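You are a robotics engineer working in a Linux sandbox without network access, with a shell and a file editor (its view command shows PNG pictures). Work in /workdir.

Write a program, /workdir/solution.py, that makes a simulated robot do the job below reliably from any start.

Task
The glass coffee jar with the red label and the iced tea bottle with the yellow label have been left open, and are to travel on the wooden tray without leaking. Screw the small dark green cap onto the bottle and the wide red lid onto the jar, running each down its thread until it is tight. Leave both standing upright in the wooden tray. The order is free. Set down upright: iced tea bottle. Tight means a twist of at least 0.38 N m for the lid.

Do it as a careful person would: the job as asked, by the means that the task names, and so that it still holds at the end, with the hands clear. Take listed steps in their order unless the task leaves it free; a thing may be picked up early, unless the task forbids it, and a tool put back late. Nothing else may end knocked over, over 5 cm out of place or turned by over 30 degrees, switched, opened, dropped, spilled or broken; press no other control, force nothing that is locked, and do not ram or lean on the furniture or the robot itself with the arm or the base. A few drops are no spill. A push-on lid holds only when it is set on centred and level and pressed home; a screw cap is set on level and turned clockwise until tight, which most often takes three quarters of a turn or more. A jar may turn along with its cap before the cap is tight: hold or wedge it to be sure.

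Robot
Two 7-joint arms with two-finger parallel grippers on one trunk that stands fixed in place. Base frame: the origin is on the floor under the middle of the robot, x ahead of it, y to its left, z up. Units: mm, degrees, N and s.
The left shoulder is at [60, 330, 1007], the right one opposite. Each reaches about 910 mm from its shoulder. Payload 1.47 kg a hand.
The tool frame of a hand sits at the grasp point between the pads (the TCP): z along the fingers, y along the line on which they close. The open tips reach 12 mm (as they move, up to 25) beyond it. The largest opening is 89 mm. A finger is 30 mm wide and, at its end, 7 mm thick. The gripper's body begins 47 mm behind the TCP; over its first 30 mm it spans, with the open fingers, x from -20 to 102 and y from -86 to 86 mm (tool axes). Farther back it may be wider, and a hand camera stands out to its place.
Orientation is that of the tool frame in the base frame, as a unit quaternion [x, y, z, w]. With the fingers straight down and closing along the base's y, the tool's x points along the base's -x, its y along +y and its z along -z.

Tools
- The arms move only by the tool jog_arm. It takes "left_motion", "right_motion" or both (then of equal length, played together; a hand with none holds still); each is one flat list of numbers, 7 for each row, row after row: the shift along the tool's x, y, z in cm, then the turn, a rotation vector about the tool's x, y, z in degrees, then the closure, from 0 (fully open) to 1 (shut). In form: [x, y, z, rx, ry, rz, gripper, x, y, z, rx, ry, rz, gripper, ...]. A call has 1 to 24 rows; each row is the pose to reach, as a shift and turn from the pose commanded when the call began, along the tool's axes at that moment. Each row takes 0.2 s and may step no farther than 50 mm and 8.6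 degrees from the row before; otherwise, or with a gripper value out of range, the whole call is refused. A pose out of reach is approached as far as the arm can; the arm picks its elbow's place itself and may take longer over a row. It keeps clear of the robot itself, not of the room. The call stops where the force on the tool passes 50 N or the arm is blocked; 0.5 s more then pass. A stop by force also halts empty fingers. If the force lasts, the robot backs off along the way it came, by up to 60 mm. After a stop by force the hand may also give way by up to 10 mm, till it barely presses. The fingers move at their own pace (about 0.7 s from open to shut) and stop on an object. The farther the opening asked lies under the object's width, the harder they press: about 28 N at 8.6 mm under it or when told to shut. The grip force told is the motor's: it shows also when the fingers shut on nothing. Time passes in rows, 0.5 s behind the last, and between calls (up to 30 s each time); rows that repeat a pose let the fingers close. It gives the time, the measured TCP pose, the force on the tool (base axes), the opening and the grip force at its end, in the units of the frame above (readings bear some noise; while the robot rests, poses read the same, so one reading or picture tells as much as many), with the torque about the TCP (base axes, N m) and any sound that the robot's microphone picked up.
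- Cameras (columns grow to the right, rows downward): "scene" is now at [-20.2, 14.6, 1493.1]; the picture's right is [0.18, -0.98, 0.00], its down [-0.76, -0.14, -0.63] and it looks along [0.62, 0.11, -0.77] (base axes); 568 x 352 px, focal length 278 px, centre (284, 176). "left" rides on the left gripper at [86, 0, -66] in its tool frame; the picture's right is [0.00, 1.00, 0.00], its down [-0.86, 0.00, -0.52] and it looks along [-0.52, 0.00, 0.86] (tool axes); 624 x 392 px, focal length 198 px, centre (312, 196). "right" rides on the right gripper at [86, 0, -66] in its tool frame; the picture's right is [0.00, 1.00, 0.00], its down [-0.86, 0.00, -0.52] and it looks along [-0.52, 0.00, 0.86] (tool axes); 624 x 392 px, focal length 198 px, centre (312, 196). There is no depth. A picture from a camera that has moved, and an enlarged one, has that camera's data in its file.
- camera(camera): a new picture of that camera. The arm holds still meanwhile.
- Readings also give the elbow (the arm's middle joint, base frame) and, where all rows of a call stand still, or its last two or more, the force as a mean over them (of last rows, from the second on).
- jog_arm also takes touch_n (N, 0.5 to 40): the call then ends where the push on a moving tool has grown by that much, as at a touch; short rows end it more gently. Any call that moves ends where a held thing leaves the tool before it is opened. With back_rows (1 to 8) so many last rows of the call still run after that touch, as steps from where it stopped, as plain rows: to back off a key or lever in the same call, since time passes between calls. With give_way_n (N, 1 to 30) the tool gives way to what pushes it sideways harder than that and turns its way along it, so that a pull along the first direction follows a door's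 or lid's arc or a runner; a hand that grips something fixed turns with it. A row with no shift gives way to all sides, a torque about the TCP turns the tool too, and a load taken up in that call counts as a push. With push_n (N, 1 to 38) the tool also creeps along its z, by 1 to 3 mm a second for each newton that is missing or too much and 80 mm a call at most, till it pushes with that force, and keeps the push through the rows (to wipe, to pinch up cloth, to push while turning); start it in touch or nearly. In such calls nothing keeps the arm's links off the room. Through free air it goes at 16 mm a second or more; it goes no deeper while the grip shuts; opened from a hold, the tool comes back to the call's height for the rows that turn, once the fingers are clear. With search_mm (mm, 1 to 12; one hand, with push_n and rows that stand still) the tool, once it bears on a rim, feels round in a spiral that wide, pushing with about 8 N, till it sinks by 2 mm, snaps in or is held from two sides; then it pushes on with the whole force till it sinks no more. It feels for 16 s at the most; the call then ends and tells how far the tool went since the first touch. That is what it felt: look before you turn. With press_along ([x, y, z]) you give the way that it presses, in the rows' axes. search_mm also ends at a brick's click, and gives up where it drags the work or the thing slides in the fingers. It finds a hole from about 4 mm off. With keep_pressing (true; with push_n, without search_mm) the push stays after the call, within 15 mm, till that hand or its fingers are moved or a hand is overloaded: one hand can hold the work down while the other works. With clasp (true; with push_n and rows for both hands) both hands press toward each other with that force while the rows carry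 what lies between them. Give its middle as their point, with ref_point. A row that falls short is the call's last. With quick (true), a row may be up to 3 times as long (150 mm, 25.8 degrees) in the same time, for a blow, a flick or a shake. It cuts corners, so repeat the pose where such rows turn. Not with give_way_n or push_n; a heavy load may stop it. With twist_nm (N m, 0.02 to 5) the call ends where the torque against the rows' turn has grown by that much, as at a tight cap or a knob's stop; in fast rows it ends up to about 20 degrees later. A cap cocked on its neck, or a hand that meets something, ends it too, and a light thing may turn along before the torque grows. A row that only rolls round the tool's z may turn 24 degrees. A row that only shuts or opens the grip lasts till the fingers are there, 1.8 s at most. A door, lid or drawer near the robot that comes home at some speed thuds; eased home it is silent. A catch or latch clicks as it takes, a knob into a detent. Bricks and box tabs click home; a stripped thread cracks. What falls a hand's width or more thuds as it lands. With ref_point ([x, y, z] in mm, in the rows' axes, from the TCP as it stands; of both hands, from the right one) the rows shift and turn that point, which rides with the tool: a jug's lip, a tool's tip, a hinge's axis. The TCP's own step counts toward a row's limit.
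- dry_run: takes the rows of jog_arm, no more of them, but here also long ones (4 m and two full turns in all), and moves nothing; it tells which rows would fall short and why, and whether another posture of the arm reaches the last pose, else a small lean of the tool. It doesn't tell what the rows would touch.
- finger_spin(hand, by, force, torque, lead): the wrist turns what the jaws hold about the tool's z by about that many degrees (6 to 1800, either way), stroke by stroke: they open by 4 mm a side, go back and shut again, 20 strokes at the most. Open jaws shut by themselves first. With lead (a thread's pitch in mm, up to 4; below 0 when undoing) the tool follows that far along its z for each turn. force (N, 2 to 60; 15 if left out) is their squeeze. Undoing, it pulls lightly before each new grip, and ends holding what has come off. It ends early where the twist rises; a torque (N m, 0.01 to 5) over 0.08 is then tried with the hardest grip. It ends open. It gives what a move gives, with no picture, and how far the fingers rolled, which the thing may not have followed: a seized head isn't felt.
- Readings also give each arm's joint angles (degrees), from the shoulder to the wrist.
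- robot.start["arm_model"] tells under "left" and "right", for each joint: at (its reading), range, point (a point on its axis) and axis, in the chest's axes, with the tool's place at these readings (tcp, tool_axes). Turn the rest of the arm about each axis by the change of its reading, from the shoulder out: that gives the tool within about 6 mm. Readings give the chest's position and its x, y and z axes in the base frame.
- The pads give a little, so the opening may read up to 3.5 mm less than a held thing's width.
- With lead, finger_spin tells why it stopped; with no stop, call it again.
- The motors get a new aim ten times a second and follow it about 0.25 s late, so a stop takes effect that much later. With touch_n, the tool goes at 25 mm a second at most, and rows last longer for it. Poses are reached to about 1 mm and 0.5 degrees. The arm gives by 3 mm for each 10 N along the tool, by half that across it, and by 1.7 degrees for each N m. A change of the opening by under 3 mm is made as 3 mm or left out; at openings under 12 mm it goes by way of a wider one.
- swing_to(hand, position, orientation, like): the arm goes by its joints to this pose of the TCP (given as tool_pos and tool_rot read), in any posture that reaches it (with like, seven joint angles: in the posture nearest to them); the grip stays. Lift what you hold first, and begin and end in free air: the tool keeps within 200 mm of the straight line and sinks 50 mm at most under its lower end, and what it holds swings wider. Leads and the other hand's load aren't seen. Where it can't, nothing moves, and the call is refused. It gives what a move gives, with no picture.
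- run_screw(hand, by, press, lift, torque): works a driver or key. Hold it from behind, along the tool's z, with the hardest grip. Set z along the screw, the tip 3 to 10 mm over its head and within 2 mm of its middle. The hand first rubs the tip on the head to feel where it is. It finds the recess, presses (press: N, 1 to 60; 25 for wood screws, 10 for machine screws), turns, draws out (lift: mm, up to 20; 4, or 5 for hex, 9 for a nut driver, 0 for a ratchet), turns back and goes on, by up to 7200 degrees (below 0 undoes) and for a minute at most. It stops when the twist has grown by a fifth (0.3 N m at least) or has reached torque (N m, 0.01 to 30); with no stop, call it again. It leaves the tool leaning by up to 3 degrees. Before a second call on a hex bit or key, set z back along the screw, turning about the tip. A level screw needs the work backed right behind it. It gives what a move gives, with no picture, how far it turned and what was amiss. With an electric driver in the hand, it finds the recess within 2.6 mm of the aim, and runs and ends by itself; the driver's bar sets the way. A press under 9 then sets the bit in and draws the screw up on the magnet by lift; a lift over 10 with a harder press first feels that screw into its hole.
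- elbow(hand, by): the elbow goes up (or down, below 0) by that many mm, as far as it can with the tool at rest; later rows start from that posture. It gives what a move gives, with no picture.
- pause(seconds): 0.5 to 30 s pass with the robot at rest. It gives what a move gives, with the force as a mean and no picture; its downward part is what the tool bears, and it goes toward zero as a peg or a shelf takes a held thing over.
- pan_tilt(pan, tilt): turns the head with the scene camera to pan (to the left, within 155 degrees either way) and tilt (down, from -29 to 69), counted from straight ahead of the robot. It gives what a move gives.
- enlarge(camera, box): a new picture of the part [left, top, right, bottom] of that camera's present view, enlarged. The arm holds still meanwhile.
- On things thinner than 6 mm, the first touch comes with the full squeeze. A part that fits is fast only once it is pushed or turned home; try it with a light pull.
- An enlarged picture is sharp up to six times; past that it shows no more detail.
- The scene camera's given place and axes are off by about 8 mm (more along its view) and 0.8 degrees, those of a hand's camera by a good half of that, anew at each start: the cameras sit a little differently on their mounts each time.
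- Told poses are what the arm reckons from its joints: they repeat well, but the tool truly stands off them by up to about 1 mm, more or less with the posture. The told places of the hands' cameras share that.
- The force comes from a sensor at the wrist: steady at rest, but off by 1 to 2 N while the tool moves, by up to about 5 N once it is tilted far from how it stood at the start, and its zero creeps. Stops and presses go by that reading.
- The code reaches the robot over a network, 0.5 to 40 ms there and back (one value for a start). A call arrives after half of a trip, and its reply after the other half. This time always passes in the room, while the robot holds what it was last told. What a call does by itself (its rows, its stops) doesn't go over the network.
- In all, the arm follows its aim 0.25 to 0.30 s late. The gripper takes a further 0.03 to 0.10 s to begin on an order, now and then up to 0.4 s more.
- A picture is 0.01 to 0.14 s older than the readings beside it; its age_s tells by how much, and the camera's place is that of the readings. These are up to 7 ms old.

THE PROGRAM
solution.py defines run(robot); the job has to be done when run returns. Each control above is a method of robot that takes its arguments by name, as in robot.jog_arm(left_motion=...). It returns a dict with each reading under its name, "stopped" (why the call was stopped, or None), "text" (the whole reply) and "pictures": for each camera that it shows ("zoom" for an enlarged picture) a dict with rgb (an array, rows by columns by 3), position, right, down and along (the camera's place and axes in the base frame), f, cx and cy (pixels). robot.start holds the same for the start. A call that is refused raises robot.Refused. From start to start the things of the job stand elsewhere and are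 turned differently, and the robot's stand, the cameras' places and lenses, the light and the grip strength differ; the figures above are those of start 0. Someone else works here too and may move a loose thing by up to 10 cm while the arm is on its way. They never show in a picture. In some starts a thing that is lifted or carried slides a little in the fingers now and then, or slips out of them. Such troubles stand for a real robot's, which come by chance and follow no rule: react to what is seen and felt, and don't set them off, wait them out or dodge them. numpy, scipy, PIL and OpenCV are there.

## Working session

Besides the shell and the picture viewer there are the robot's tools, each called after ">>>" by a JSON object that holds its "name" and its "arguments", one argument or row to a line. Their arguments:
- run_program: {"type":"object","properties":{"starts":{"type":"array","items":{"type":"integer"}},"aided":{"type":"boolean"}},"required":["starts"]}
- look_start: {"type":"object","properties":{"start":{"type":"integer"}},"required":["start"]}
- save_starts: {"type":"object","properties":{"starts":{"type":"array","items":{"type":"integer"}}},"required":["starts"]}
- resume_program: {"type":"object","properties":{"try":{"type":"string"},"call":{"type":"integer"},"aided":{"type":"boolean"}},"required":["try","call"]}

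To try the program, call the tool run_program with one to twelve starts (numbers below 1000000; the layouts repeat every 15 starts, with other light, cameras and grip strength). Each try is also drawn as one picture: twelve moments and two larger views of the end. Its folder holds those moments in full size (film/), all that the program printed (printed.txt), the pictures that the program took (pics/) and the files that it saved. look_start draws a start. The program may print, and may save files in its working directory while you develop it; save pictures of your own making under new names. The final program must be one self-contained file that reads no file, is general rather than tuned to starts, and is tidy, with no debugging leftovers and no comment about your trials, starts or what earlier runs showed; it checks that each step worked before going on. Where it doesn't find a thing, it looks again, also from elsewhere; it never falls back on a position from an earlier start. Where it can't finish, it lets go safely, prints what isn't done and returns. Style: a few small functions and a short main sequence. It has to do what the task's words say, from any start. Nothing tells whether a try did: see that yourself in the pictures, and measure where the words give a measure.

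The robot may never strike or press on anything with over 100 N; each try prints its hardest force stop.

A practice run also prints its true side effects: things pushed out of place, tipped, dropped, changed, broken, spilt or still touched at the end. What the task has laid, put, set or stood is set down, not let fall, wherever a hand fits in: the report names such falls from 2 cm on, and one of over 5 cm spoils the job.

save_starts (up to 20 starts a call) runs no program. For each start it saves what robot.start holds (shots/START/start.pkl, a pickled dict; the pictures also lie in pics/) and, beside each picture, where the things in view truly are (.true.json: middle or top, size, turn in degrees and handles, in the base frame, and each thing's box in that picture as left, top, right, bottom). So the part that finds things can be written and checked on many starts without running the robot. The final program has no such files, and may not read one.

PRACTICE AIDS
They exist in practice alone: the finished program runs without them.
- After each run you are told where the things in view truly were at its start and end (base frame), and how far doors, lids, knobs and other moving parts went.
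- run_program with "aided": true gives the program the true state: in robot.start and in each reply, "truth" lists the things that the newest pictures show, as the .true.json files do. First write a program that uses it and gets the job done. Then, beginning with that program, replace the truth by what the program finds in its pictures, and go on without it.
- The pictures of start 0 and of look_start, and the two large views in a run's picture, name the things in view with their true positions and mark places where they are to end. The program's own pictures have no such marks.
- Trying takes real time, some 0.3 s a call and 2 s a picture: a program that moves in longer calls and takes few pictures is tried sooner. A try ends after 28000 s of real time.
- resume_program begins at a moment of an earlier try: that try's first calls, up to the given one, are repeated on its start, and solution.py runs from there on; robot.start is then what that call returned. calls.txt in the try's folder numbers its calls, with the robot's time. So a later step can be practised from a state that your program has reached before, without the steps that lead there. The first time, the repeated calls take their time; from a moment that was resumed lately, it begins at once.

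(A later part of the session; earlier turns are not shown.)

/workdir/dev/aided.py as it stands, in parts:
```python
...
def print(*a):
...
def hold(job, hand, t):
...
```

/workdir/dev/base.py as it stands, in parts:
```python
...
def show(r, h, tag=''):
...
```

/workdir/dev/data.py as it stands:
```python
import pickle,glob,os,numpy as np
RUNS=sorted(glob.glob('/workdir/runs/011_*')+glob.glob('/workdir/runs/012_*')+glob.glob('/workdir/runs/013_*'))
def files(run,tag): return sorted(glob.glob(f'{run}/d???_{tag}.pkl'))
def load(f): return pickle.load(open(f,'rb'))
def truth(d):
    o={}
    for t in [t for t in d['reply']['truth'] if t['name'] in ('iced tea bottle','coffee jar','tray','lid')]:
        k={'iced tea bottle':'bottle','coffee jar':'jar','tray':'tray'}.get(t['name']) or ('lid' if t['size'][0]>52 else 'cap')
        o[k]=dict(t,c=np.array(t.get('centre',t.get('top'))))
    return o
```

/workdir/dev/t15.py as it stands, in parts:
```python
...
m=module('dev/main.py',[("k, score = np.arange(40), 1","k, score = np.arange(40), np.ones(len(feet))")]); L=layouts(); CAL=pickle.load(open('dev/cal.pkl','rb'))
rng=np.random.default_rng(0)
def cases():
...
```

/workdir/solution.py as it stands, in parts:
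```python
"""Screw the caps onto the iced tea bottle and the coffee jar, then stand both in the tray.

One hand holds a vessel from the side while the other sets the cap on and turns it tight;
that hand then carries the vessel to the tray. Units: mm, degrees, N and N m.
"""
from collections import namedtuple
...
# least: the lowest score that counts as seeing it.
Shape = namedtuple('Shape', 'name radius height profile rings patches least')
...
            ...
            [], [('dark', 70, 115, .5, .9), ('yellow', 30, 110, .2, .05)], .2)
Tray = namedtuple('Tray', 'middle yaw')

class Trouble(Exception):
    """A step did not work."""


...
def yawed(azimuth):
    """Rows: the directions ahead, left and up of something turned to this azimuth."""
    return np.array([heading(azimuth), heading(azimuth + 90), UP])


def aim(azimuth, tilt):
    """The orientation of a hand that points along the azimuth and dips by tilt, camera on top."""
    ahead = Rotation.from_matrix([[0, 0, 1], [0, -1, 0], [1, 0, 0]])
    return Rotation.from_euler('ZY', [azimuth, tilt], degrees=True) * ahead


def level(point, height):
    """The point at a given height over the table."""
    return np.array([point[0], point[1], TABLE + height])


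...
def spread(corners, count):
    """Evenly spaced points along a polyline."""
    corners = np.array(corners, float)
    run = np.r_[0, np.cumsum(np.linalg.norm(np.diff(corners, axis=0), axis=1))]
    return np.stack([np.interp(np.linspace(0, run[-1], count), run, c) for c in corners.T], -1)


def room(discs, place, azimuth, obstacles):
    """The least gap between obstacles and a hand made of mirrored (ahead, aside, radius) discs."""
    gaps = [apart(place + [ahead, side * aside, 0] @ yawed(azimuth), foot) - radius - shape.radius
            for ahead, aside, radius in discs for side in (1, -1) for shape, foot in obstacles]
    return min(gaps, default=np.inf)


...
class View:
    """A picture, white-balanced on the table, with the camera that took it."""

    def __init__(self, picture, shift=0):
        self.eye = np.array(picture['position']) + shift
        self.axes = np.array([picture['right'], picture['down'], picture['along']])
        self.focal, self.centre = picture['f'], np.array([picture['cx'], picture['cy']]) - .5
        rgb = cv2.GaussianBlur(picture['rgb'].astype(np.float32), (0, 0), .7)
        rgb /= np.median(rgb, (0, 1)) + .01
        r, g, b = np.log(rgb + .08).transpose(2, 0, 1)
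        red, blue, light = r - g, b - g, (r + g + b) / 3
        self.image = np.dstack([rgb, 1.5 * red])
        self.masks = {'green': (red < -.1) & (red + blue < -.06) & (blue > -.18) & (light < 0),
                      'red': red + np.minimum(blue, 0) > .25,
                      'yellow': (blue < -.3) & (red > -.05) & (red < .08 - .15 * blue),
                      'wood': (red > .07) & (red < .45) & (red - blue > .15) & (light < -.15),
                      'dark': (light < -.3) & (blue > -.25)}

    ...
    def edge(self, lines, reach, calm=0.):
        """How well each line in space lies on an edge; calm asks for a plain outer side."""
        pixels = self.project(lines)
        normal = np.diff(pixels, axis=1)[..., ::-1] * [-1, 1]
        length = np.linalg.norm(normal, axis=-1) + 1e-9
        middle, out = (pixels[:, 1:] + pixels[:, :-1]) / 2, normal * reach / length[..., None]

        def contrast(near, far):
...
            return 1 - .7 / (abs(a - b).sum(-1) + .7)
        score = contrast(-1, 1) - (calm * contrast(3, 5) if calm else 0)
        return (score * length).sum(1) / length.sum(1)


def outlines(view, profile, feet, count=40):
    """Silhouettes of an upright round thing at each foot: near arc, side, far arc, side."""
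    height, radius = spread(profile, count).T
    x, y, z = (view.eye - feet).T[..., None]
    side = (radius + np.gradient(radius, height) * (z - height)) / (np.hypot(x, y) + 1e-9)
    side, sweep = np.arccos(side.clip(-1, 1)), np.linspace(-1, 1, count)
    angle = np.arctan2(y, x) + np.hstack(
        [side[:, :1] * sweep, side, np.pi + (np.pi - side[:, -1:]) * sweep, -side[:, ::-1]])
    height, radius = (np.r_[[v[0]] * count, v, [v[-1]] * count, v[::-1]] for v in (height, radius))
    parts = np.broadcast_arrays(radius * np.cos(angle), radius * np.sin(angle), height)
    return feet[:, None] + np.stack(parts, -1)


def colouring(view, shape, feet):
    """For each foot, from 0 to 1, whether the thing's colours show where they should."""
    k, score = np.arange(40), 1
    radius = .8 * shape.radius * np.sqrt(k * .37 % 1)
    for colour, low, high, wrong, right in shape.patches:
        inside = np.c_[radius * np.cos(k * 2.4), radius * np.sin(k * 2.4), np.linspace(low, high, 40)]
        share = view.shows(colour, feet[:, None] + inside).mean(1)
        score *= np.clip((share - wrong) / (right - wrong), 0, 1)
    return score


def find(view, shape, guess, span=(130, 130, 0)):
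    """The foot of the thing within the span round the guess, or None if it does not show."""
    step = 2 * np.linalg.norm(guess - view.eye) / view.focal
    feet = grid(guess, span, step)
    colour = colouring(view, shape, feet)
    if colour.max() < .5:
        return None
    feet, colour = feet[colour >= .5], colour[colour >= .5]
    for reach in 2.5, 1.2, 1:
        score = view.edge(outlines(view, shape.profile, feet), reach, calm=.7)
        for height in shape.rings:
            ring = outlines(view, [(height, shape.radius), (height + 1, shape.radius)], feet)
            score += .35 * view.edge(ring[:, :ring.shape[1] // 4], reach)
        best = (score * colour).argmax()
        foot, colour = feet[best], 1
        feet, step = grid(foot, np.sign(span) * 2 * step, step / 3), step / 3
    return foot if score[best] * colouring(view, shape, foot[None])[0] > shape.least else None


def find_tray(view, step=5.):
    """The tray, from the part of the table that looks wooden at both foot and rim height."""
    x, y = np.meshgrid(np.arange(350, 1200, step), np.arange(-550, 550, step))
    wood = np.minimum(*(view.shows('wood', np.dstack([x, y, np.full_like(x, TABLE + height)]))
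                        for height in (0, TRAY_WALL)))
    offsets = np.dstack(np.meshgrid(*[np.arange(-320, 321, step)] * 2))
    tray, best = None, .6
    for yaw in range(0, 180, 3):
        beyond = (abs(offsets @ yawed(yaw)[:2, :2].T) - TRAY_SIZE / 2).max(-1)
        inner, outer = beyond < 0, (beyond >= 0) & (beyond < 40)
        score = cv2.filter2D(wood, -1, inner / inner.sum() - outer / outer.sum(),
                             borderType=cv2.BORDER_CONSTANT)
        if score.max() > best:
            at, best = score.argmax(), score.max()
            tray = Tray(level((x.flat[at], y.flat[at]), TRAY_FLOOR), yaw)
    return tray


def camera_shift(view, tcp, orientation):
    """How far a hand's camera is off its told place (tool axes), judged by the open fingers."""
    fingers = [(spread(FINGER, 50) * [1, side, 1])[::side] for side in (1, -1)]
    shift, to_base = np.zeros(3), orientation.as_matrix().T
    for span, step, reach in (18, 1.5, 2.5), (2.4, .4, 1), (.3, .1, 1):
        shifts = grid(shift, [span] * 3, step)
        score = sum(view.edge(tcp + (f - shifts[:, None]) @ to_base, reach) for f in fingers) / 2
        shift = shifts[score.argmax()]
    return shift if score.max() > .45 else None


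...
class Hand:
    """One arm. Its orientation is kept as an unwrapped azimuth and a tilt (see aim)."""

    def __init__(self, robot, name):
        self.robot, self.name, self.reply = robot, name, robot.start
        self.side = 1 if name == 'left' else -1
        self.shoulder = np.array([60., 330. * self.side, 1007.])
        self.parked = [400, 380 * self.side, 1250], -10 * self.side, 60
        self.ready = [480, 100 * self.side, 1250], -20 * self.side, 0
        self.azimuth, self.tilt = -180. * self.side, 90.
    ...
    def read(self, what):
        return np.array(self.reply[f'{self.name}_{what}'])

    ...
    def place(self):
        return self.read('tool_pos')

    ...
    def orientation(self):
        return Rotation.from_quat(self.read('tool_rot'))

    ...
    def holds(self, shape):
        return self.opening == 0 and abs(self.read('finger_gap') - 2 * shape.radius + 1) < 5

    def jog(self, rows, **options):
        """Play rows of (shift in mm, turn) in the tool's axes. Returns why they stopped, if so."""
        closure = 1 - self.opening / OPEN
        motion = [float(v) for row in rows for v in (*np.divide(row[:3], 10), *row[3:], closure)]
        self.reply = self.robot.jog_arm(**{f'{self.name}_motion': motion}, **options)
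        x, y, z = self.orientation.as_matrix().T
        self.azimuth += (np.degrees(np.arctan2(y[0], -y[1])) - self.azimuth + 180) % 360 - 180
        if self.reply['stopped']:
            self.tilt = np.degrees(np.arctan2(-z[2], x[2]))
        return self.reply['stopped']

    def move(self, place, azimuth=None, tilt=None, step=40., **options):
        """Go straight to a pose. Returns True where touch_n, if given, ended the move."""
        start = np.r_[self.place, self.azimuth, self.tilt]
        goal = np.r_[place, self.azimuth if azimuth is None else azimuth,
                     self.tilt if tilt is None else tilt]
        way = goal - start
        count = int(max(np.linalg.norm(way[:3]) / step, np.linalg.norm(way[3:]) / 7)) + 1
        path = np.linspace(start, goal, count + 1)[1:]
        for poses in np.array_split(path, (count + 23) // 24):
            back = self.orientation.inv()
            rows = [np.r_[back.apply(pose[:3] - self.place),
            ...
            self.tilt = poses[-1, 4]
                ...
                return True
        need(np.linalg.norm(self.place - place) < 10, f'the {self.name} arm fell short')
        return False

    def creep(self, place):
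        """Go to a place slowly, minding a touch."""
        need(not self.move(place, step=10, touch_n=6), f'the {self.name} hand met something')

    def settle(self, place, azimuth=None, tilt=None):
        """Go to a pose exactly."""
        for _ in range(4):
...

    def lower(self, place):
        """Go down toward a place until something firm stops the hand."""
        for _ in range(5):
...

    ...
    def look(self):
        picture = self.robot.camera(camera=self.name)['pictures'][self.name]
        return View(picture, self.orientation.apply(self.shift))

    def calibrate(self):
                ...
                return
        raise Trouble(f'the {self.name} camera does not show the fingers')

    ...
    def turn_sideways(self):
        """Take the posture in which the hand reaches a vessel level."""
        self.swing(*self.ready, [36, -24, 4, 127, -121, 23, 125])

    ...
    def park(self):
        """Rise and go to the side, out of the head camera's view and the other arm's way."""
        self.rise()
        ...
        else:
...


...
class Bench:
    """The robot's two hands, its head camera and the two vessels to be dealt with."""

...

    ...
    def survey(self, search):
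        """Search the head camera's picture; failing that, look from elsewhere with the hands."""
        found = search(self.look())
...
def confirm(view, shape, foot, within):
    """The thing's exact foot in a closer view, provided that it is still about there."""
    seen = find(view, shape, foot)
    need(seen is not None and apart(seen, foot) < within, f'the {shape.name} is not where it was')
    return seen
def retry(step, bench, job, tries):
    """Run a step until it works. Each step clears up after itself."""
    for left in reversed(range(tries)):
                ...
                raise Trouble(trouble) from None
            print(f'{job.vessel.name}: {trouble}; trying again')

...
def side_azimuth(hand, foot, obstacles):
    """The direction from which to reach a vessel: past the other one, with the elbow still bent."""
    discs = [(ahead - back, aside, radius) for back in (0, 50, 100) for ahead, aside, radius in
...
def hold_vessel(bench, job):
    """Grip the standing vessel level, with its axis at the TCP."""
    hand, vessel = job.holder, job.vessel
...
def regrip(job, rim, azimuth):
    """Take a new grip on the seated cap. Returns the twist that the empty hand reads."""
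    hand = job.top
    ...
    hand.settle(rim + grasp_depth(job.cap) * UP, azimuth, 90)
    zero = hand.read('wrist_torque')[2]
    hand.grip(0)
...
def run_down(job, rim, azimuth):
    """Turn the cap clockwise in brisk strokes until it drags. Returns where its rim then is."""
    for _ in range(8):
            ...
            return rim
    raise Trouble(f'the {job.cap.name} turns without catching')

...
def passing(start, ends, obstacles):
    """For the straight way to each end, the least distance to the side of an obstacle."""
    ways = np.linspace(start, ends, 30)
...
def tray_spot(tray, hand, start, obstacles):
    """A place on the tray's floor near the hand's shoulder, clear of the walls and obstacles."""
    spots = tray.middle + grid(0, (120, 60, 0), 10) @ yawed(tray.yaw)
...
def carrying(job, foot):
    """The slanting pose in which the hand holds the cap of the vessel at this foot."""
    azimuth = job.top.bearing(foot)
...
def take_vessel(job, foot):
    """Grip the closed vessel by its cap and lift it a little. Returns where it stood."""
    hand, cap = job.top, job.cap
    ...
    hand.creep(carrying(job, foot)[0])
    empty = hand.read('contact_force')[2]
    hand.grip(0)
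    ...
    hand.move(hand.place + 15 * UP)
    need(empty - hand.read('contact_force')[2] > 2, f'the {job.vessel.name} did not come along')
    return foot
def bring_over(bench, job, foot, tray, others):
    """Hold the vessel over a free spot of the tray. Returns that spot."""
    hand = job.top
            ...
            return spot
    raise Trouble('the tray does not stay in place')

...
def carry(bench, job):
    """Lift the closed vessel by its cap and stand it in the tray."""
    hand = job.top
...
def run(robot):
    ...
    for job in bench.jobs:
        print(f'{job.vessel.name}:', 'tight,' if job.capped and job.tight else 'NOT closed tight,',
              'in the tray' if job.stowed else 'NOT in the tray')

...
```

```bash
cd /workdir && cp dev/main.py dev/main_v2.py && cat > dev/main.py <<'EOF'
"""Screw the caps onto the iced tea bottle and the coffee jar, then stand both in the tray.

One hand holds a vessel from the side while the other sets the cap on and turns it tight;
that hand then carries the vessel to the tray. Units: mm, degrees, N and N m.
"""
from collections import namedtuple
from dataclasses import dataclass

import cv2
import numpy as np
from scipy.spatial.transform import Rotation

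UP = np.array([0., 0., 1.])
TABLE = 900.
WORK_AREA = (570, 0), (300, 520, 0)  # middle and half extent
CLEAR = 270.                         # height at which a hand passes above the vessels
HOLD_HEIGHT = 98.
TRAY_SIZE = np.array([460., 310.])
TRAY_FLOOR, TRAY_WALL, TRAY_HANDLE = 9., 45., 62.
OPEN = 89.
FINGER = (15, 51.8, -7), (15, 51.8, 11), (15, 44.5, 11), (-15, 44.5, 11), (-15, 44.5, -25)
PITCH = 4.
TIGHT, TIGHT_ENOUGH = .55, .43

# profile: (height, radius) from the foot up. rings: heights of label edges.
# patches: (colour, from height, to height, share that rules the thing out, share that fits).
# least: the lowest score that counts as seeing it.
Shape = namedtuple('Shape', 'name radius height profile rings patches least')
CAP = Shape('green cap', 20.5, 15., [(0, 19.8), (14, 19.5)], [], [('green', 2, 14, .2, .7)], .2)
LID = Shape('red lid', 33., 26., [(0, 32.6), (24, 31.7)], [], [('red', 2, 24, .3, .8)], .24)
BOTTLE = Shape('iced tea bottle', 33., 207.,
               [(2, 29), (12, 32.8), (115, 32.8), (130, 31), (175, 17.8), (202, 17.3)],
               [52.5, 116.5], [('yellow', 30, 110, 0, .05), ('dark', 110, 125, .1, .4)], .4)
JAR = Shape('coffee jar', 40., 167.,
            [(4, 37.5), (12, 39.7), (42, 39.7), (62, 36), (88, 40), (110, 39.3), (120, 36.5),
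             (132, 30.5), (162.5, 29.8)],
            [], [('dark', 70, 115, .5, .9), ('yellow', 30, 110, .2, .05)], .22)
Tray = namedtuple('Tray', 'middle yaw')


class Trouble(Exception):
    """A step did not work."""


def need(condition, complaint):
    if not condition:
        raise Trouble(complaint)


def retry(tries, step, *arguments):
    """Run a step until it works."""
    for _ in range(tries - 1):
        try:
            return step(*arguments)
        except Trouble as trouble:
            print(f'{trouble}; trying again')
    return step(*arguments)


# ---------------------------------------------------------------- geometry

def heading(azimuth):
    return np.array([np.cos(np.radians(azimuth)), np.sin(np.radians(azimuth)), 0.])


def yawed(azimuth):
    """Rows: the directions ahead, left and up of something turned to this azimuth."""
    return np.array([heading(azimuth), heading(azimuth + 90), UP])


def aim(azimuth, tilt):
    """The orientation of a hand that points along the azimuth and dips by tilt, camera on top."""
    ahead = Rotation.from_matrix([[0, 0, 1], [0, -1, 0], [1, 0, 0]])
    return Rotation.from_euler('ZY', [azimuth, tilt], degrees=True) * ahead


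def level(point, height):
    """The point at a given height over the table."""
    return np.array([point[0], point[1], TABLE + height])


def apart(a, b):
    return np.linalg.norm((a - b)[..., :2], axis=-1)


def grid(middles, span, step):
    """Points within the span round each middle."""
    axes = np.meshgrid(*(np.arange(-s, s + step / 2, step) for s in span), indexing='ij')
    return (np.reshape(middles, (-1, 1, 3)) + np.stack(axes, -1).reshape(-1, 3)).reshape(-1, 3)


def spread(corners, count):
    """Evenly spaced points along a polyline."""
    corners = np.array(corners, float)
    run = np.r_[0, np.cumsum(np.linalg.norm(np.diff(corners, axis=0), axis=1))]
    return np.stack([np.interp(np.linspace(0, run[-1], count), run, c) for c in corners.T], -1)


def room(discs, place, azimuth, obstacles):
    """The least gap between obstacles and a hand made of mirrored (ahead, aside, radius) discs."""
    gaps = [apart(place + [ahead, side * aside, 0] @ yawed(azimuth), foot) - radius - shape.radius
            for ahead, aside, radius in discs for side in (1, -1) for shape, foot in obstacles]
    return min(gaps, default=np.inf)


# ---------------------------------------------------------------- seeing

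class View:
    """A picture, white-balanced on the table, with the camera that took it."""

    def __init__(self, picture, shift=0):
        self.eye = np.array(picture['position']) + shift
        self.axes = np.array([picture['right'], picture['down'], picture['along']])
        self.focal, self.centre = picture['f'], np.array([picture['cx'], picture['cy']]) - .5
        rgb = cv2.GaussianBlur(picture['rgb'].astype(np.float32), (0, 0), .7)
        rgb /= np.median(rgb, (0, 1)) + .01
        r, g, b = np.log(rgb + .08).transpose(2, 0, 1)
        red, blue, light = r - g, b - g, (r + g + b) / 3
        self.image = np.dstack([rgb, 1.5 * red])
        self.masks = {'green': (red < -.1) & (red + blue < -.06) & (blue > -.18) & (light < 0),
                      'red': red + np.minimum(blue, 0) > .25,
                      'yellow': (blue < -.3) & (red > -.05) & (red < .08 - .15 * blue),
                      'wood': (red > .07) & (red < .45) & (red - blue > .15) & (light < -.15),
                      'dark': (light < -.3) & (blue > -.25)}

    def project(self, points):
        local = (points - self.eye) @ self.axes.T
        return self.centre + self.focal * local[..., :2] / np.maximum(local[..., 2:], 1)

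    @staticmethod
    def sample(image, pixels):
        parts = np.array_split(pixels.astype(np.float32), len(pixels) // 30000 + 1)
        return np.concatenate([cv2.remap(image, part, None, cv2.INTER_LINEAR,
                                         borderMode=cv2.BORDER_REPLICATE) for part in parts])

    def shows(self, colour, points):
        return self.sample(self.masks[colour].astype(np.float32), self.project(points))

    def edge(self, lines, reach, calm=0.):
        """How well each line in space lies on an edge; calm asks for a plain outer side."""
        pixels = self.project(lines)
        normal = np.diff(pixels, axis=1)[..., ::-1] * [-1, 1]
        length = np.linalg.norm(normal, axis=-1) + 1e-9
        middle, out = (pixels[:, 1:] + pixels[:, :-1]) / 2, normal * reach / length[..., None]

        def contrast(near, far):
            a, b = (self.sample(self.image, middle + k * out) for k in (near, far))
            return 1 - .7 / (abs(a - b).sum(-1) + .7)
        score = contrast(-1, 1) - (calm * contrast(3, 5) if calm else 0)
        return (score * length).sum(1) / length.sum(1)


def outlines(view, profile, feet, count=40):
    """Silhouettes of an upright round thing at each foot: near arc, side, far arc, side."""
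    height, radius = spread(profile, count).T
    x, y, z = (view.eye - feet).T[..., None]
    side = (radius + np.gradient(radius, height) * (z - height)) / (np.hypot(x, y) + 1e-9)
    side, sweep = np.arccos(side.clip(-1, 1)), np.linspace(-1, 1, count)
    angle = np.arctan2(y, x) + np.hstack(
        [side[:, :1] * sweep, side, np.pi + (np.pi - side[:, -1:]) * sweep, -side[:, ::-1]])
    height, radius = (np.r_[[v[0]] * count, v, [v[-1]] * count, v[::-1]] for v in (height, radius))
    parts = np.broadcast_arrays(radius * np.cos(angle), radius * np.sin(angle), height)
    return feet[:, None] + np.stack(parts, -1)


def colouring(view, shape, feet):
    """For each foot, from 0 to 1, whether the thing's colours show where they should."""
    k, score = np.arange(40), np.ones(len(feet))
    radius = .8 * shape.radius * np.sqrt(k * .37 % 1)
    for colour, low, high, wrong, right in shape.patches:
        inside = np.c_[radius * np.cos(k * 2.4), radius * np.sin(k * 2.4), np.linspace(low, high, 40)]
        share = view.shows(colour, feet[:, None] + inside).mean(1)
        score *= np.clip((share - wrong) / (right - wrong), 0, 1)
    return score


def likeness(view, shape, feet, reach):
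    """For each foot, how well the picture matches the thing's outline and colours."""
    score = view.edge(outlines(view, shape.profile, feet), reach, calm=.7)
    for height in shape.rings:
        ring = outlines(view, [(height, shape.radius), (height + 1, shape.radius)], feet)
        score += .35 * view.edge(ring[:, :ring.shape[1] // 4], reach)
    return score * colouring(view, shape, feet)


def find(view, shape, guess, span=(120, 120, 0), avoid=()):
    """The foot of the thing within the span round the guess, or None if it does not show."""
    step = 2 * np.linalg.norm(guess - view.eye) / view.focal
    feet = grid(guess, span, step)
    feet = feet[colouring(view, shape, feet) >= .5]
    for _, place in avoid:
        feet = feet[apart(feet, place) > 130]
    if not len(feet):
        return None
    for reach, keep in (2.5, 60), (1.2, 6), (1, 1):
        score = likeness(view, shape, feet, reach)
        best = feet[np.argsort(-score)[:keep]]
        feet, step = grid(best, np.sign(span) * step, step / 3), step / 3
    return best[0] if score.max() > shape.least else None


def confirm(view, shape, foot, within):
    """The thing's exact foot in a closer view, provided that it is still about there."""
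    seen = find(view, shape, foot)
    need(seen is not None and apart(seen, foot) < within, f'the {shape.name} is not where it was')
    return seen


def find_tray(view, step=5., band=35.):
    """The tray, from the part of the table that looks wooden at both foot and rim height."""
    x, y = np.meshgrid(np.arange(350, 1250, step), np.arange(-550, 550, step))
    wood = np.minimum(*(view.shows('wood', np.dstack([x, y, np.full_like(x, TABLE + height)]))
                        for height in (0, TRAY_WALL)))
    offsets = np.dstack(np.meshgrid(*[np.arange(-320, 321, step)] * 2))
    tray, best = None, .4
    for yaw in range(0, 180, 3):
        beyond = (abs(offsets @ yawed(yaw)[:2, :2].T) - TRAY_SIZE / 2).max(-1)
        weight = np.select([beyond < -band, beyond < 0, beyond < band], [.2, 1, -1])
        score = cv2.filter2D(wood, -1, weight / weight.clip(0).sum(), borderType=cv2.BORDER_CONSTANT)
        if score.max() > best:
            at, best = score.argmax(), score.max()
            tray = Tray(level((x.flat[at], y.flat[at]), TRAY_FLOOR), yaw)
    return tray


def camera_shift(view, tcp, orientation):
    """How far a hand's camera is off its told place (tool axes), judged by the open fingers."""
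    fingers = [(spread(FINGER, 50) * [1, side, 1])[::side] for side in (1, -1)]
    shift, to_base = np.zeros(3), orientation.as_matrix().T
    for span, step, reach in (18, 1.5, 2.5), (2.4, .4, 1), (.3, .1, 1):
        shifts = grid(shift, [span] * 3, step)
        score = sum(view.edge(tcp + (f - shifts[:, None]) @ to_base, reach) for f in fingers) / 2
        shift = shifts[score.argmax()]
    return shift if score.max() > .45 else None


# ---------------------------------------------------------------- the robot

class Hand:
    """One arm. Its orientation is kept as an unwrapped azimuth and a tilt (see aim)."""

    def __init__(self, robot, name, readings):
        self.robot, self.name, self.readings = robot, name, readings
        self.side = 1 if name == 'left' else -1
        self.shoulder = np.array([60., 330. * self.side, 1007.])
        self.parked = [400, 380 * self.side, 1250], -10 * self.side, 60
        self.ready = [480, 100 * self.side, 1250], -20 * self.side, 0
        self.azimuth, self.tilt = -180. * self.side, 90.
        self.opening, self.sideways, self.shift = OPEN, False, np.zeros(3)

    def read(self, what):
        return np.array(self.readings[f'{self.name}_{what}'])

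    @property
    def place(self):
        return self.read('tool_pos')

    @property
    def orientation(self):
        return Rotation.from_quat(self.read('tool_rot'))

    def bearing(self, point):
        x, y, _ = point - self.shoulder
        return np.degrees(np.arctan2(y, x))

    def holds(self, shape):
        return self.opening == 0 and abs(self.read('finger_gap') - 2 * shape.radius + 1) < 5

    def command(self, control, **arguments):
        """Call a control. Returns whether it stopped early at a touch or twist, as asked."""
        try:
            self.readings.update(control(**arguments))
        except self.robot.Refused as refusal:
            raise Trouble(f'{self.name} arm: {refusal}') from None
        x, y, z = self.orientation.as_matrix().T
        self.azimuth += (np.degrees(np.arctan2(y[0], -y[1])) - self.azimuth + 180) % 360 - 180
        self.tilt = np.degrees(np.arctan2(-z[2], x[2]))
        stopped, asked = self.readings['stopped'], {'touch_n', 'push_n'} & set(arguments)
        need(not stopped or asked and 'left the tool' not in stopped, f'{self.name} arm: {stopped}')
        return bool(stopped)

    def jog(self, rows, **options):
        """Play rows of (shift in mm, turn) in the tool's axes."""
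        closure = 1 - self.opening / OPEN
        motion = [float(v) for row in rows for v in (*np.divide(row[:3], 10), *row[3:], closure)]
        return self.command(self.robot.jog_arm, **{f'{self.name}_motion': motion}, **options)

    def move(self, place, azimuth=None, tilt=None, step=40., **options):
        """Go straight to a pose. Returns True where touch_n, if given, ended the move."""
        start = np.r_[self.place, self.azimuth, self.tilt]
        goal = np.r_[place, self.azimuth if azimuth is None else azimuth,
                     5 * round(self.tilt / 5) if tilt is None else tilt]
        way = goal - start
        count = int(max(np.linalg.norm(way[:3]) / step, np.linalg.norm(way[3:]) / 6.5)) + 1
        for poses in np.array_split(np.linspace(start, goal, count + 1)[1:], (count + 23) // 24):
            back = self.orientation.inv()
            if self.jog([np.r_[back.apply(pose[:3] - self.place),
                               (back * aim(*pose[3:])).as_rotvec(degrees=True)]
                         for pose in poses], **options):
                return True
            need(np.linalg.norm(self.place - poses[-1, :3]) < 10, f'the {self.name} arm fell short')
        return False

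    def creep(self, place):
        """Go to a place slowly, minding a touch."""
        need(not self.move(place, step=10, touch_n=6), f'the {self.name} hand met something')

    def settle(self, place, azimuth=None):
        """Go to a pose exactly."""
        for _ in range(4):
            self.move(place, azimuth)
            if np.linalg.norm(self.place - place) < .6:
                return

    def lower(self, place):
        """Go down toward a place until something firm stops the hand."""
        for _ in range(5):
            before = self.place[2]
            if not self.move(place, step=3, touch_n=3) or before - self.place[2] < 1:
                return

    def grip(self, opening):
        self.opening = min(opening, OPEN)
        self.jog([np.zeros(6)])

    def seize(self, shape):
        self.grip(0)
        need(self.holds(shape), f'the fingers missed the {shape.name}')

    def look(self):
        picture = self.robot.camera(camera=self.name)['pictures'][self.name]
        return View(picture, self.orientation.apply(self.shift))

    def calibrate(self):
        for tilt in 60, 45, 30:
            self.move(self.place, tilt=tilt)
            shift = camera_shift(self.look(), self.place, self.orientation)
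            if shift is not None:
                self.shift = shift
                return
        raise Trouble(f'the {self.name} camera does not show the fingers')

    def swing(self, place, azimuth, tilt, posture):
        retry(5, lambda: self.command(self.robot.swing_to, hand=self.name, position=place,
                                      orientation=aim(azimuth, tilt).as_quat().tolist(), like=posture))
        self.sideways = tilt == 0

    def turn_sideways(self):
        """Take the posture in which the hand reaches a vessel level."""
        self.swing(*self.ready, [36, -24, 4, 127, -121, 23, 125])

    def rise(self, height=CLEAR):
        if self.place[2] < TABLE + height - 5:
            self.move(level(self.place, height))

    def park(self):
        """Rise and go to the side, out of the head camera's view and the other arm's way."""
        self.rise()
        if self.sideways:
            self.move(*self.ready)
            self.swing(*self.parked, [20, -35, -10, 100, 0, 70, 0])
        else:
            self.move(*self.parked)


@dataclass(eq=False)
class Job:
    vessel: Shape
    cap: Shape
    seat: float            # height of the cap's rim when it is set on
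    home: float            # and when it is run down
    top: Hand
    holder: Hand
    origin: tuple = ()     # the pose in which the top hand took what it holds
    on_neck: bool = False  # the cap was brought over the neck and may lie there
    capped: bool = False
    tight: bool = False
    stowed: bool = False

    @property
    def opening(self):
        return min(2 * self.cap.radius + 24, OPEN)

    @property
    def grasp_depth(self):
        """The TCP's height over the cap's rim when the fingertips end just above that rim."""
        return np.sqrt(55 ** 2 - (self.cap.radius - 9) ** 2) - 27


class Bench:
    """The robot's two hands, its head camera and the two vessels to be dealt with."""

    def __init__(self, robot):
        self.robot, readings = robot, dict(robot.start)
        self.hands = left, right = Hand(robot, 'left', readings), Hand(robot, 'right', readings)
        self.jobs = (Job(BOTTLE, CAP, seat=194.5, home=191.5, top=right, holder=left),
                     Job(JAR, LID, seat=143.6, home=141., top=left, holder=right))

    def prepare(self):
        self.robot.pan_tilt(pan=0, tilt=48)
        for hand in self.hands:
            hand.move([330, 300 * hand.side, 1270])
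            hand.park()
            hand.calibrate()

    def look(self):
        return View(self.robot.camera(camera='scene')['pictures']['scene'])

    def survey(self, name, search):
        """Search the head camera's picture; failing that, look from elsewhere with the hands."""
        found = search(self.look())
        for hand in self.hands:
            if found is None and hand.opening:
                for x, y in (450, 200), (600, 200), (450, 0):
                    if found is None:
                        hand.move([x, y * hand.side, 1280], -20 * hand.side, 45)
                        found = search(hand.look())
                hand.park()
        need(found is not None, f'the {name} is nowhere to be seen')
        return found

    def sight(self, view, job):
        """Where a view shows a vessel, or None. A closed one is told by its cap."""
        middle, span = WORK_AREA
        if job.capped:
            return find(view, job.cap, level(middle, job.home + TRAY_FLOOR / 2), span)
        closed = self.vessels(view, [other for other in self.jobs if other.capped])
        return find(view, job.vessel, level(middle, 0), span, avoid=closed)

    def vessels(self, view, jobs):
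        """(shape, place) of those of the vessels that show in a view."""
        found = [(job.vessel, self.sight(view, job)) for job in jobs]
        return [(shape, place) for shape, place in found if place is not None]

    def obstacles(self, but=None):
        return self.vessels(self.look(), [job for job in self.jobs if job is not but])

    def locate_vessel(self, job):
        return self.survey(job.vessel.name, lambda view: self.sight(view, job))

    def locate_cap(self, cap):
        middle, span = WORK_AREA
        return self.survey(cap.name, lambda view: find(view, cap, level(middle, 0), span))


# ---------------------------------------------------------------- closing a vessel

def pick_cap(bench, job):
    """Take the cap from above and wait with it at the side."""
    hand, cap = job.top, job.cap
    discs = (0, 20, 36), (0, job.opening / 2 + 30, 12), (60, 0, 10), (95, 0, 18)
    foot, vessels = bench.locate_cap(cap), bench.obstacles()
    straight = hand.bearing(foot)
    azimuth = max(straight + np.arange(-150, 151, 10),
                  key=lambda a: min(room(discs, foot, a, vessels), 45) - .03 * abs(a - straight))
    hand.grip(job.opening)
    hand.move(level(foot, CLEAR), azimuth, 90)
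    foot = confirm(hand.look(), cap, foot, 45)
    hand.move(level(foot, CLEAR))
    hand.creep(level(foot, 70))
    grasp = level(confirm(hand.look(), cap, foot, 10), job.grasp_depth)
    hand.settle(level(grasp, 60))
    hand.creep(grasp)
    hand.settle(grasp)
    job.origin = grasp, azimuth, 90
    hand.seize(cap)
    hand.rise()
    hand.move([420, 400 * hand.side, 1200], 0)


def side_azimuth(hand, foot, obstacles):
    """The direction from which to reach a vessel: past the other one, with the elbow still bent."""
    outline = (0, 52, 14), (-30, 62, 14), (-60, 74, 14), (-85, 25, 38), (-130, 20, 38), (-180, 10, 45)
    discs = [(ahead - back, aside, radius) for back in (0, 50, 100) for ahead, aside, radius in outline]

    def merit(slant):
        azimuth = hand.bearing(foot) + hand.side * slant
        overreach = max(apart(foot - 347 * heading(azimuth), hand.shoulder) - 555, 0)
        return min(room(discs, foot, azimuth, obstacles), 18) - .25 * abs(slant - 35) - overreach
    return hand.bearing(foot) + hand.side * max(range(15, 76, 5), key=merit)


def hold_vessel(bench, job):
    """Grip the standing vessel level, with its axis at the TCP."""
    hand = job.holder
    release_vessel(hand)
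    outline = job.vessel._replace(patches=[], least=.15)  # from near, the glass pales the colours
    foot = bench.locate_vessel(job)
    azimuth = side_azimuth(hand, foot, bench.obstacles(but=job))
    ahead = heading(azimuth)
    hand.grip(OPEN)
    hand.turn_sideways()
    hand.move(level(foot, CLEAR) - 100 * ahead, azimuth, 20)
    foot = confirm(hand.look(), outline, foot, 45)
    hand.move(level(foot, CLEAR) - 100 * ahead, azimuth, 0)
    for back in 100, 55:
        hand.creep(level(foot, HOLD_HEIGHT) - back * ahead)
        foot = confirm(hand.look(), outline, foot, 12)
    hand.settle(level(foot, HOLD_HEIGHT) - 55 * ahead, azimuth)
    hand.creep(level(foot, HOLD_HEIGHT))
    hand.settle(level(foot, HOLD_HEIGHT))
    hand.seize(job.vessel)


def release_vessel(hand):
    if hand.sideways:
        hand.grip(OPEN)
        if hand.place[2] < TABLE + HOLD_HEIGHT + 5:
            hand.move(hand.place - 60 * heading(hand.azimuth), step=20)
        hand.park()


def bring_cap(job, azimuth):
    """Hold the cap at the neck. Returns the way from the TCP to the middle of its rim."""
    hand, cap, neck = job.top, job.cap, job.holder.place
    carried, job.on_neck = hand.holds(cap), True
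    hand.move(level(neck, CLEAR), azimuth, 90)
    if carried:
        rim = find(hand.look(), cap, hand.place - job.grasp_depth * UP, (9, 9, 9))
        need(rim is not None, f'the {cap.name} sits badly in the fingers')
        offset = rim - hand.place
        hand.settle(level(neck, job.vessel.height + 4) - offset)
        return offset
    rim = find(hand.look(), cap, level(neck, job.seat + 8), (15, 15, 15))
    job.on_neck = rim is not None
    need(job.on_neck, f'the {cap.name} is not on the {job.vessel.name}')
    hand.creep(rim + job.grasp_depth * UP)
    hand.seize(cap)
    return -job.grasp_depth * UP


def seat_cap(job, offset):
    """Lower the cap over the neck, feeling for it if need be. Returns the middle of its rim."""
    hand, seat = job.top, level(job.holder.place, job.seat) - offset
    hand.lower(seat - 6 * UP)
    for width in 5, 9:
        if hand.place[2] > seat[2] + 4:
            hand.jog([np.zeros(6)] * 2, push_n=8, search_mm=width)
    need(hand.holds(job.cap) and abs(hand.place[2] - seat[2]) < 4.5, f'the {job.cap.name} does not seat')
    return hand.place + offset


def regrip(job, rim, azimuth):
    """Take a new grip on the seated cap. Returns the twist that the empty hand reads."""
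    hand = job.top
    hand.grip(2 * job.cap.radius + 12)
    hand.settle(rim + job.grasp_depth * UP, azimuth)
    zero = hand.read('wrist_torque')[2]
    hand.seize(job.cap)
    return zero


def run_down(job, rim, azimuth):
    """Turn the cap clockwise in brisk strokes until it drags. Returns where its rim then is."""
    for _ in range(8):
        regrip(job, rim, azimuth)
        drags = job.top.jog([(0, 0, 0, 0, 0, a) for a in range(4, 81, 4)], push_n=5, twist_nm=.15)
        rim = level(rim, max(rim[2] - TABLE - PITCH * (azimuth - job.top.azimuth) / 360, job.home))
        if drags:
            return rim
    raise Trouble(f'the {job.cap.name} turns without catching')


def tighten(job, rim, azimuth, step=1.5):
    """Turn on in small steps, reading the twist at rest. Returns whether the cap got tight."""
    for _ in range(4):
        zero, twist = regrip(job, rim, azimuth), 0
        while twist < TIGHT and azimuth - job.top.azimuth < 70:
            job.top.jog([(0, 0, PITCH * step / 360, 0, 0, step)] * 3)
            twist = max(twist, job.top.read('wrist_torque')[2] - zero)
        if twist > TIGHT_ENOUGH:
            return True
    return False


def close(bench, job):
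    """Screw the cap on. The hands keep their hold."""
    if not job.on_neck:
        pick_cap(bench, job)
    retry(3, hold_vessel, bench, job)
    azimuth = job.holder.azimuth + 40
    rim = seat_cap(job, bring_cap(job, azimuth))
    job.tight = tighten(job, run_down(job, rim, azimuth), azimuth)


# ---------------------------------------------------------------- into the tray

def passing(start, ends, obstacles):
    """For the straight way to each end, the least distance to the side of an obstacle."""
    ways = np.linspace(start, ends, 30)
    return np.min([np.full(len(ends), 200)]
                  + [apart(ways, foot).min(0) - shape.radius for shape, foot in obstacles], 0)


def tray_spot(tray, hand, start, obstacles):
    """A place on the tray's floor near the hand's shoulder, clear of the walls and obstacles."""
    spots = tray.middle + grid((0, 0, 0), (120, 60, 0), 10) @ yawed(tray.yaw)
    merit = (3 * np.minimum(passing(spots, spots, obstacles), 115)
             + 3 * np.minimum(passing(start, spots, obstacles), 60) - apart(spots, hand.shoulder))
    return spots[merit.argmax()]


def stands_in(tray, place, margin):
    return (abs(yawed(tray.yaw) @ (place - tray.middle))[:2] < TRAY_SIZE / 2 - margin).all()


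def carrying(job, foot):
    """The slanting pose in which the hand holds the cap of the vessel at this foot."""
    azimuth = job.top.bearing(foot)
    return foot + (job.home + job.cap.height / 2 + 4) * UP - 4 * heading(azimuth), azimuth, 45


def take_vessel(job, foot):
    """Grip the closed vessel by its cap and lift it a little. Returns where it stood."""
    hand, rim = job.top, job.home * UP
    hand.grip(job.opening)
    for above, within in (110, 45), (50, 10):
        hand.move(*carrying(job, foot + above * UP - 50 * heading(hand.bearing(foot))))
        foot = confirm(hand.look(), job.cap, foot + rim, within) - rim
    job.origin = carrying(job, foot)
    hand.creep(job.origin[0])
    empty = hand.read('contact_force')[2]
    hand.seize(job.cap)
    hand.move(hand.place + 15 * UP)
    need(empty - hand.read('contact_force')[2] > 2, f'the {job.vessel.name} did not come along')
    return foot


def bring_over(job, foot, tray, others):
    """Hold the vessel over a free spot of the tray. Returns that spot."""
    hand = job.top
    for _ in range(3):
        spot = tray_spot(tray, hand, foot, others)
        blocked = passing(foot, spot[None], others)[0] < job.vessel.radius + 15
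        height = 20 + (others[0][0].height + TRAY_FLOOR if blocked else TRAY_HANDLE)
        for stop in foot, spot:
            hand.move(*carrying(job, level(stop, height)), step=25)
        foot, tray = spot, find_tray(hand.look()) or tray
        if stands_in(tray, spot, 70):
            return spot
    raise Trouble('the tray does not stay in place')


def carry(bench, job, rim, tray):
    """Lift the closed vessel by its cap and stand it in the tray."""
    hand, others = job.top, bench.obstacles(but=job)
    spot = bring_over(job, take_vessel(job, level(rim, 0)), tray, others)
    down = carrying(job, spot)[0]
    hand.lower(down - 12 * UP)
    need(hand.place[2] < down[2] + 15, f'the {job.vessel.name} does not reach the floor of the tray')
    hand.grip(job.opening)
    hand.move(hand.place + 60 * UP - 40 * heading(hand.azimuth), step=20)
    confirm(hand.look(), job.cap, spot + job.home * UP, 15)


# ---------------------------------------------------------------- the job

def put_back(job):
    """Return what the top hand holds to where it came from."""
    hand, (place, azimuth, tilt) = job.top, job.origin
    hand.move([*place[:2], hand.place[2]], azimuth, tilt, step=25)
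    job.on_neck = False
    hand.lower(place - 10 * UP)
    hand.grip(job.opening)


def clear_up(job):
    """Let go safely and park both hands. A light pull first tells whether the cap is fast."""
    top, holder = job.top, job.holder
    if top.holds(job.cap) and holder.holds(job.vessel):
        job.capped = top.move(top.place + 24 * UP, step=2, touch_n=4)
        if job.capped:
            top.grip(job.opening)
    if top.holds(job.cap):
        top.rise(CLEAR + 20)
        if holder.sideways:
            top.park()
            release_vessel(holder)
        put_back(job)
    top.grip(job.opening)
    top.rise(CLEAR + 20)
    top.park()
    release_vessel(holder)


def next_step(bench, job):
    """Close the vessel, or carry it, or see that it already stands in the tray."""
    try:
        if not job.capped:
            return close(bench, job)
        rim, tray = bench.locate_vessel(job), bench.survey('tray', find_tray)
        job.stowed = stands_in(tray, rim, 20)
        if not job.stowed:
            carry(bench, job, rim, tray)
    finally:
        retry(3, clear_up, job)


def finish(bench, job):
    job.stowed = False
    for _ in range(10):
        try:
            next_step(bench, job)
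        except Trouble as trouble:
            print(f'{job.vessel.name}: {trouble}')
        if job.stowed:
            return


def run(robot):
    bench = Bench(robot)
    try:
        bench.prepare()
        for job in bench.jobs * 2:  # the second round looks whether the first one's work holds
            finish(bench, job)
    except Trouble as trouble:
        print(trouble)
    for job in bench.jobs:
        print(f'{job.vessel.name}:', 'tight,' if job.capped and job.tight else 'NOT closed tight,',
              'in the tray' if job.stowed else 'NOT in the tray')
EOF
cat > dev/wrap.py <<'EOF'


# ======================= DEV ONLY =======================
import pickle as _pk, sys as _sys
_N = [0]; _T = {}
np.set_printoptions(precision=1, suppress=True, linewidth=200)
def _log(*a): open('log.txt', 'a').write(' '.join(map(str, a)) + '\n')
class _Robot:
    def __init__(s, r): s.r = r; s.start = r.start; s.Refused = r.Refused; s.n = 0
    def __getattr__(s, name):
        def call(**k):
            s.n += 1
            try: r = getattr(s.r, name)(**k)
            except s.r.Refused as e: _log('!! refused', name, e); raise
            if name == 'camera':
                _N[0] += 1
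                tag = _sys._getframe(2).f_code.co_name
                _pk.dump(dict(pic=r['pictures'][k['camera']], cam=k['camera'], reply={a: b for a, b in r.items() if a != 'pictures'}), open(f'd{_N[0]:03d}_{tag}.pkl', 'wb'))
                _log(f'#{s.n} picture d{_N[0]:03d}', k['camera'], tag)
            else:
                extra = [l[:150] for l in r['text'].split('\n') if l.split(':')[0] not in r and 'allow' not in l]
                h = 'left' if 'left_motion' in k or k.get('hand') == 'left' else 'right'
                o = {a: b for a, b in k.items() if not a.endswith('motion') and a not in ('position', 'orientation', 'like')}
                _log(f'#{s.n} t={r["time"]}', name[:3], h[0], len(k.get(h + '_motion', [])) // 7, o or '', np.array(r[h + '_tool_pos']), 'F', np.array(r[h + '_contact_force']), 'T', r[h + '_wrist_torque'][2], 'gap', r[h + '_finger_gap'], r[h + '_finger_force'], extra or '', 'STOP' if r['stopped'] else '')
            return r
        return call
_find = find
def find(view, shape, guess, span=(120, 120, 0), avoid=()):
    foot = _find(view, shape._replace(least=-1), guess, span, avoid)
    q = 0 if foot is None else float(likeness(view, shape, foot[None], 1)[0])
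    _log('   FIND', shape.name, foot, 'q=%.2f' % q, '' if q > shape.least else 'REJECTED', '' if foot is None or span[0] > 200 else f'shift {foot - guess}')
    return foot if q > shape.least else None
_find_tray = find_tray
def find_tray(view):
    tray = _find_tray(view); _log('   TRAY', tray and (tray.middle, tray.yaw)); return tray
def _traced(fn):
    def g(*a, **k):
        _log('>>', fn.__name__)
        try: return fn(*a, **k)
        except Exception as e: _log('!!', fn.__name__, repr(e)); raise
    g.__name__ = fn.__name__
    return g
for _n in 'pick_cap hold_vessel bring_cap seat_cap run_down tighten carry put_back take_vessel bring_over clear_up'.split(): globals()[_n] = _traced(globals()[_n])
_run = run
def run(robot): _run(_Robot(robot))
EOF
cat dev/main.py dev/wrap.py > solution.py && python -c "import solution"
sed -i 's/r.    return foot if (.\*) > shape.least else None.,r.    LAST\[0\] = \\1\\n    return foot./r"    return best\\[0\\] if (.*) > shape.least else None",r"    LAST[0] = \\1\\n    return best[0]"/' dev/t10.py; grep -n subn dev/t10.py
sed -i 's/^m=module(.*); L=/m=module("dev\/main.py"); L=/' dev/t15.py
cat > dev/t17.py <<'EOF'
from t15 import *
import time
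E=collections.defaultdict(list);t0=time.time();n=0
for r,f,tag,k,v in cases():
    T=L[start(r)%15][k][:3]; S=getattr(m,k.upper())._replace(patches=[]); n+=1
    g=m.find(v,S,T+rng.uniform(-10,10,3)*[1,1,0]); E[k,tag].append([m.apart(g,T),m.LAST[0]])
for k,e in sorted(E.items()):
    e=np.array(e); print(k,len(e),'err',np.sort(e[:,0])[-3:],'true',np.sort(e[:,1])[:3])
print((time.time()-t0)/n)
EOF
(python dev/t17.py > /tmp/a.txt 2>&1 & python dev/t10.py dev/main.py > /tmp/b.txt 2>&1; wait); cat /tmp/a.txt /tmp/b.txt
```

```text
11:    src,n=re.subn(r"    return best\[0\] if (.*) > shape.least else None",r"    LAST[0] = \1\n    return best[0]",src); assert n==1
('bottle', 'vhigh') 10 err [2.26 2.74 4.55] true [0.46 0.5  0.52]
('bottle', 'vhigh_old') 20 err [2.83 3.79 4.28] true [0.45 0.46 0.48]
('bottle', 'vnear') 8 err [0.98 1.15 3.78] true [0.58 0.63 0.64]
('bottle', 'vnear_old') 20 err [1.57 2.24 2.87] true [0.5  0.54 0.57]
('bottle', 'vpre') 8 err [1.53 1.65 4.48] true [0.59 0.69 0.71]
('bottle', 'vpre_old') 20 err [2.55 2.78 3.42] true [0.57 0.64 0.64]
('jar', 'vhigh') 7 err [4.26 4.41 4.82] true [0.21 0.26 0.26]
('jar', 'vhigh_old') 17 err [2.88 3.15 3.52] true [0.25 0.26 0.26]
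('jar', 'vnear') 6 err [1.01 1.11 1.2 ] true [0.32 0.37 0.38]
('jar', 'vnear_old') 17 err [1.89 1.98 2.39] true [0.29 0.31 0.33]
('jar', 'vpre') 6 err [0.97 1.61 2.55] true [0.39 0.41 0.43]
('jar', 'vpre_old') 17 err [2.91 2.97 3.55] true [0.35 0.37 0.39]
0.6337776566163088
i_caphigh cap     21 mean [ 0.1 -0.2  0.   5.2] sd [1.2 1.2 0.  0.3] maxabs [2.  3.1 0. ] minq 4.8
i_caplow  cap     21 mean [ 0.4 -0.1  0.   5.3] sd [0.5 0.4 0.  0.2] maxabs [1.3 0.7 0. ] minq 4.8
i_chigh   cap     17 mean [ 0.1 -0.4  0.1  5.3] sd [0.4 0.9 0.4 0.5] maxabs [1.1 2.2 1.1] minq 4.3
i_cnear   cap     17 mean [-0.4 -0.4 -0.4  4.9] sd [0.6 0.6 0.6 0.6] maxabs [1.5 1.3 1.5] minq 4.0
i_placed  cap     17 mean [-0.6 -0.1 -0.6  4.6] sd [0.6 0.5 0.6 0.3] maxabs [1.7 1.1 1.7] minq 3.9
i_nhigh   cap     20 mean [ 0.2 -0.1  0.2  4.5] sd [0.6 0.6 0.7 0.4] maxabs [1.4 1.6 1.6] minq 3.6
i_full    cap     21 err 21.0 true [5.9 5.9 6.  6.1] false [1.1 1.3 1.4 1.6]
i_scene   cap     21 err 22.0 true [5.6 5.7 5.7 5.8] false [0. 0. 0. 0.]
i_caphigh cap     21 err 3.0 true [4.8 4.8 4.9 4.9] false [0. 0. 0. 0.]
i_placed  cap     17 err 2.0 true [3.9 4.2 4.3 4.4] false [0. 0. 0. 0.]
c_caphigh lid     17 mean [ 0.3  0.7 -0.   5.1] sd [1.2 1.2 0.  0.3] maxabs [3.5 4.  0. ] minq 4.6
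c_caplow  lid     17 mean [-0.   0.2 -0.   5.6] sd [0.7 0.6 0.  0.4] maxabs [1.8 1.1 0. ] minq 4.8
c_chigh   lid     17 mean [-0.2  0.5 -0.2  4.7] sd [0.6 1.1 0.6 0.4] maxabs [1.4 3.7 1.4] minq 3.8
c_cnear   lid     17 mean [0.1 0.2 0.1 5. ] sd [0.6 1.  0.6 0.5] maxabs [1.3 2.9 1.3] minq 4.0
c_placed  lid     17 mean [-0.1  0.3 -0.1  3.8] sd [0.5 0.9 0.5 0.3] maxabs [0.8 3.  0.8] minq 3.3
c_nhigh   lid     17 mean [ 0.2  0.1 -0.9  5.4] sd [0.7 0.9 0.4 0.3] maxabs [1.8 1.6 1.6] minq 4.9
i_full    lid     21 err 23.0 true [6.1 6.1 6.2 6.2] false [2.3 2.3 2.4 2.4]
i_scene   lid     21 err 24.0 true [5.6 5.8 5.9 5.9] false [1.5 1.8 1.8 2. ]
c_caphigh lid     17 err 5.0 true [4.6 4.7 4.8 4.9] false [0.7 0.8 1.1 1.2]
c_placed  lid     17 err 3.0 true [3.3 3.4 3.4 3.6] false [0. 0. 0. 0.]
```

```bash
cd /workdir && cat > dev/ed.py <<'EOF'
class Ed:
    def __init__(s,p='dev/main.py'): s.p=p; s.s=open(p).read()
    def __call__(s,a,b):
        assert s.s.count(a)==1,(s.s.count(a),a)
        s.s=s.s.replace(a,b)
    def between(s,a,b,new):
        i=s.s.index(a); j=s.s.index(b,i); s.s=s.s[:i]+new+s.s[j:]
    def save(s):
        open(s.p,'w').write(s.s)
        open('solution.py','w').write(open('dev/main.py').read()+open('dev/wrap.py').read())
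EOF
python - <<'EOF'
import sys; sys.path.insert(0,'dev')
from ed import Ed
e=Ed()
e("step=40., **options):\n        \"\"\"Go straight","step=40., slack=10., **options):\n        \"\"\"Go straight")
e("poses[-1, :3]) < 10, f","poses[-1, :3]) < slack, f")
e("self.move(level(self.place, height))","self.move(level(self.place, height), slack=60)")
e("""            return find(view, job.cap, level(middle, job.home + TRAY_FLOOR / 2), span)
""","""            rim = find(view, job.cap, level(middle, job.home + TRAY_FLOOR / 2), span)
            return None if rim is None else level(rim, 0)
""")
e("""    hand = job.holder
    release_vessel(hand)
""","""    hand = job.holder
    release_vessel(job)
""")
e("""    hand.move(level(foot, CLEAR) - 100 * ahead, azimuth, 0)
""","""    job.way_out = level(foot, CLEAR) - 100 * ahead
    hand.move(job.way_out, azimuth, 0)
""")
e("""def release_vessel(hand):
    if hand.sideways:
        hand.grip(OPEN)
        if hand.place[2] < TABLE + HOLD_HEIGHT + 5:
            hand.move(hand.place - 60 * heading(hand.azimuth), step=20)
""","""def release_vessel(job):
    hand = job.holder
    if hand.sideways:
        hand.grip(OPEN)
        if hand.place[2] < TABLE + HOLD_HEIGHT + 5:
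            hand.move(hand.place - apart(hand.place, job.way_out) * heading(hand.azimuth), step=20)
""")
e("""    on_neck: bool = False ""","""    way_out: tuple = ()    # the place from which the holder came down
    on_neck: bool = False """)
e("""    job.on_neck = False
    hand.lower""","""    hand.lower""")
e("""            top.park()
            release_vessel(holder)
""","""            top.park()
            job.on_neck = False
            release_vessel(job)
""")
e("""    top.park()
    release_vessel(holder)
""","""    top.park()
    release_vessel(job)
""")
e("""    need(empty - hand.read('contact_force')[2] > 2, f""","""    job.capped = empty - hand.read('contact_force')[2] > 2
    need(job.capped, f""")
e("def carry(bench, job, rim, tray):","def carry(bench, job, foot, tray):")
e("take_vessel(job, level(rim, 0))","take_vessel(job, foot)")
e("""        if not job.capped:
            return close(bench, job)
        rim, tray = bench.locate_vessel(job), bench.survey('tray', find_tray)
        job.stowed = stands_in(tray, rim, 20)
        if not job.stowed:
            carry(bench, job, rim, tray)
""","""        if not (job.capped and job.tight):
            return close(bench, job)
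        foot, tray = bench.locate_vessel(job), bench.survey('tray', find_tray)
        job.stowed = stands_in(tray, foot, 10)
        if not job.stowed:
            carry(bench, job, foot, tray)
""")
e("[('red', 2, 24, .3, .8)], .24)","[('red', 2, 24, .3, .8)], .26)")
e.save()
EOF
python -c "import solution"
```

```text
(no output)
```

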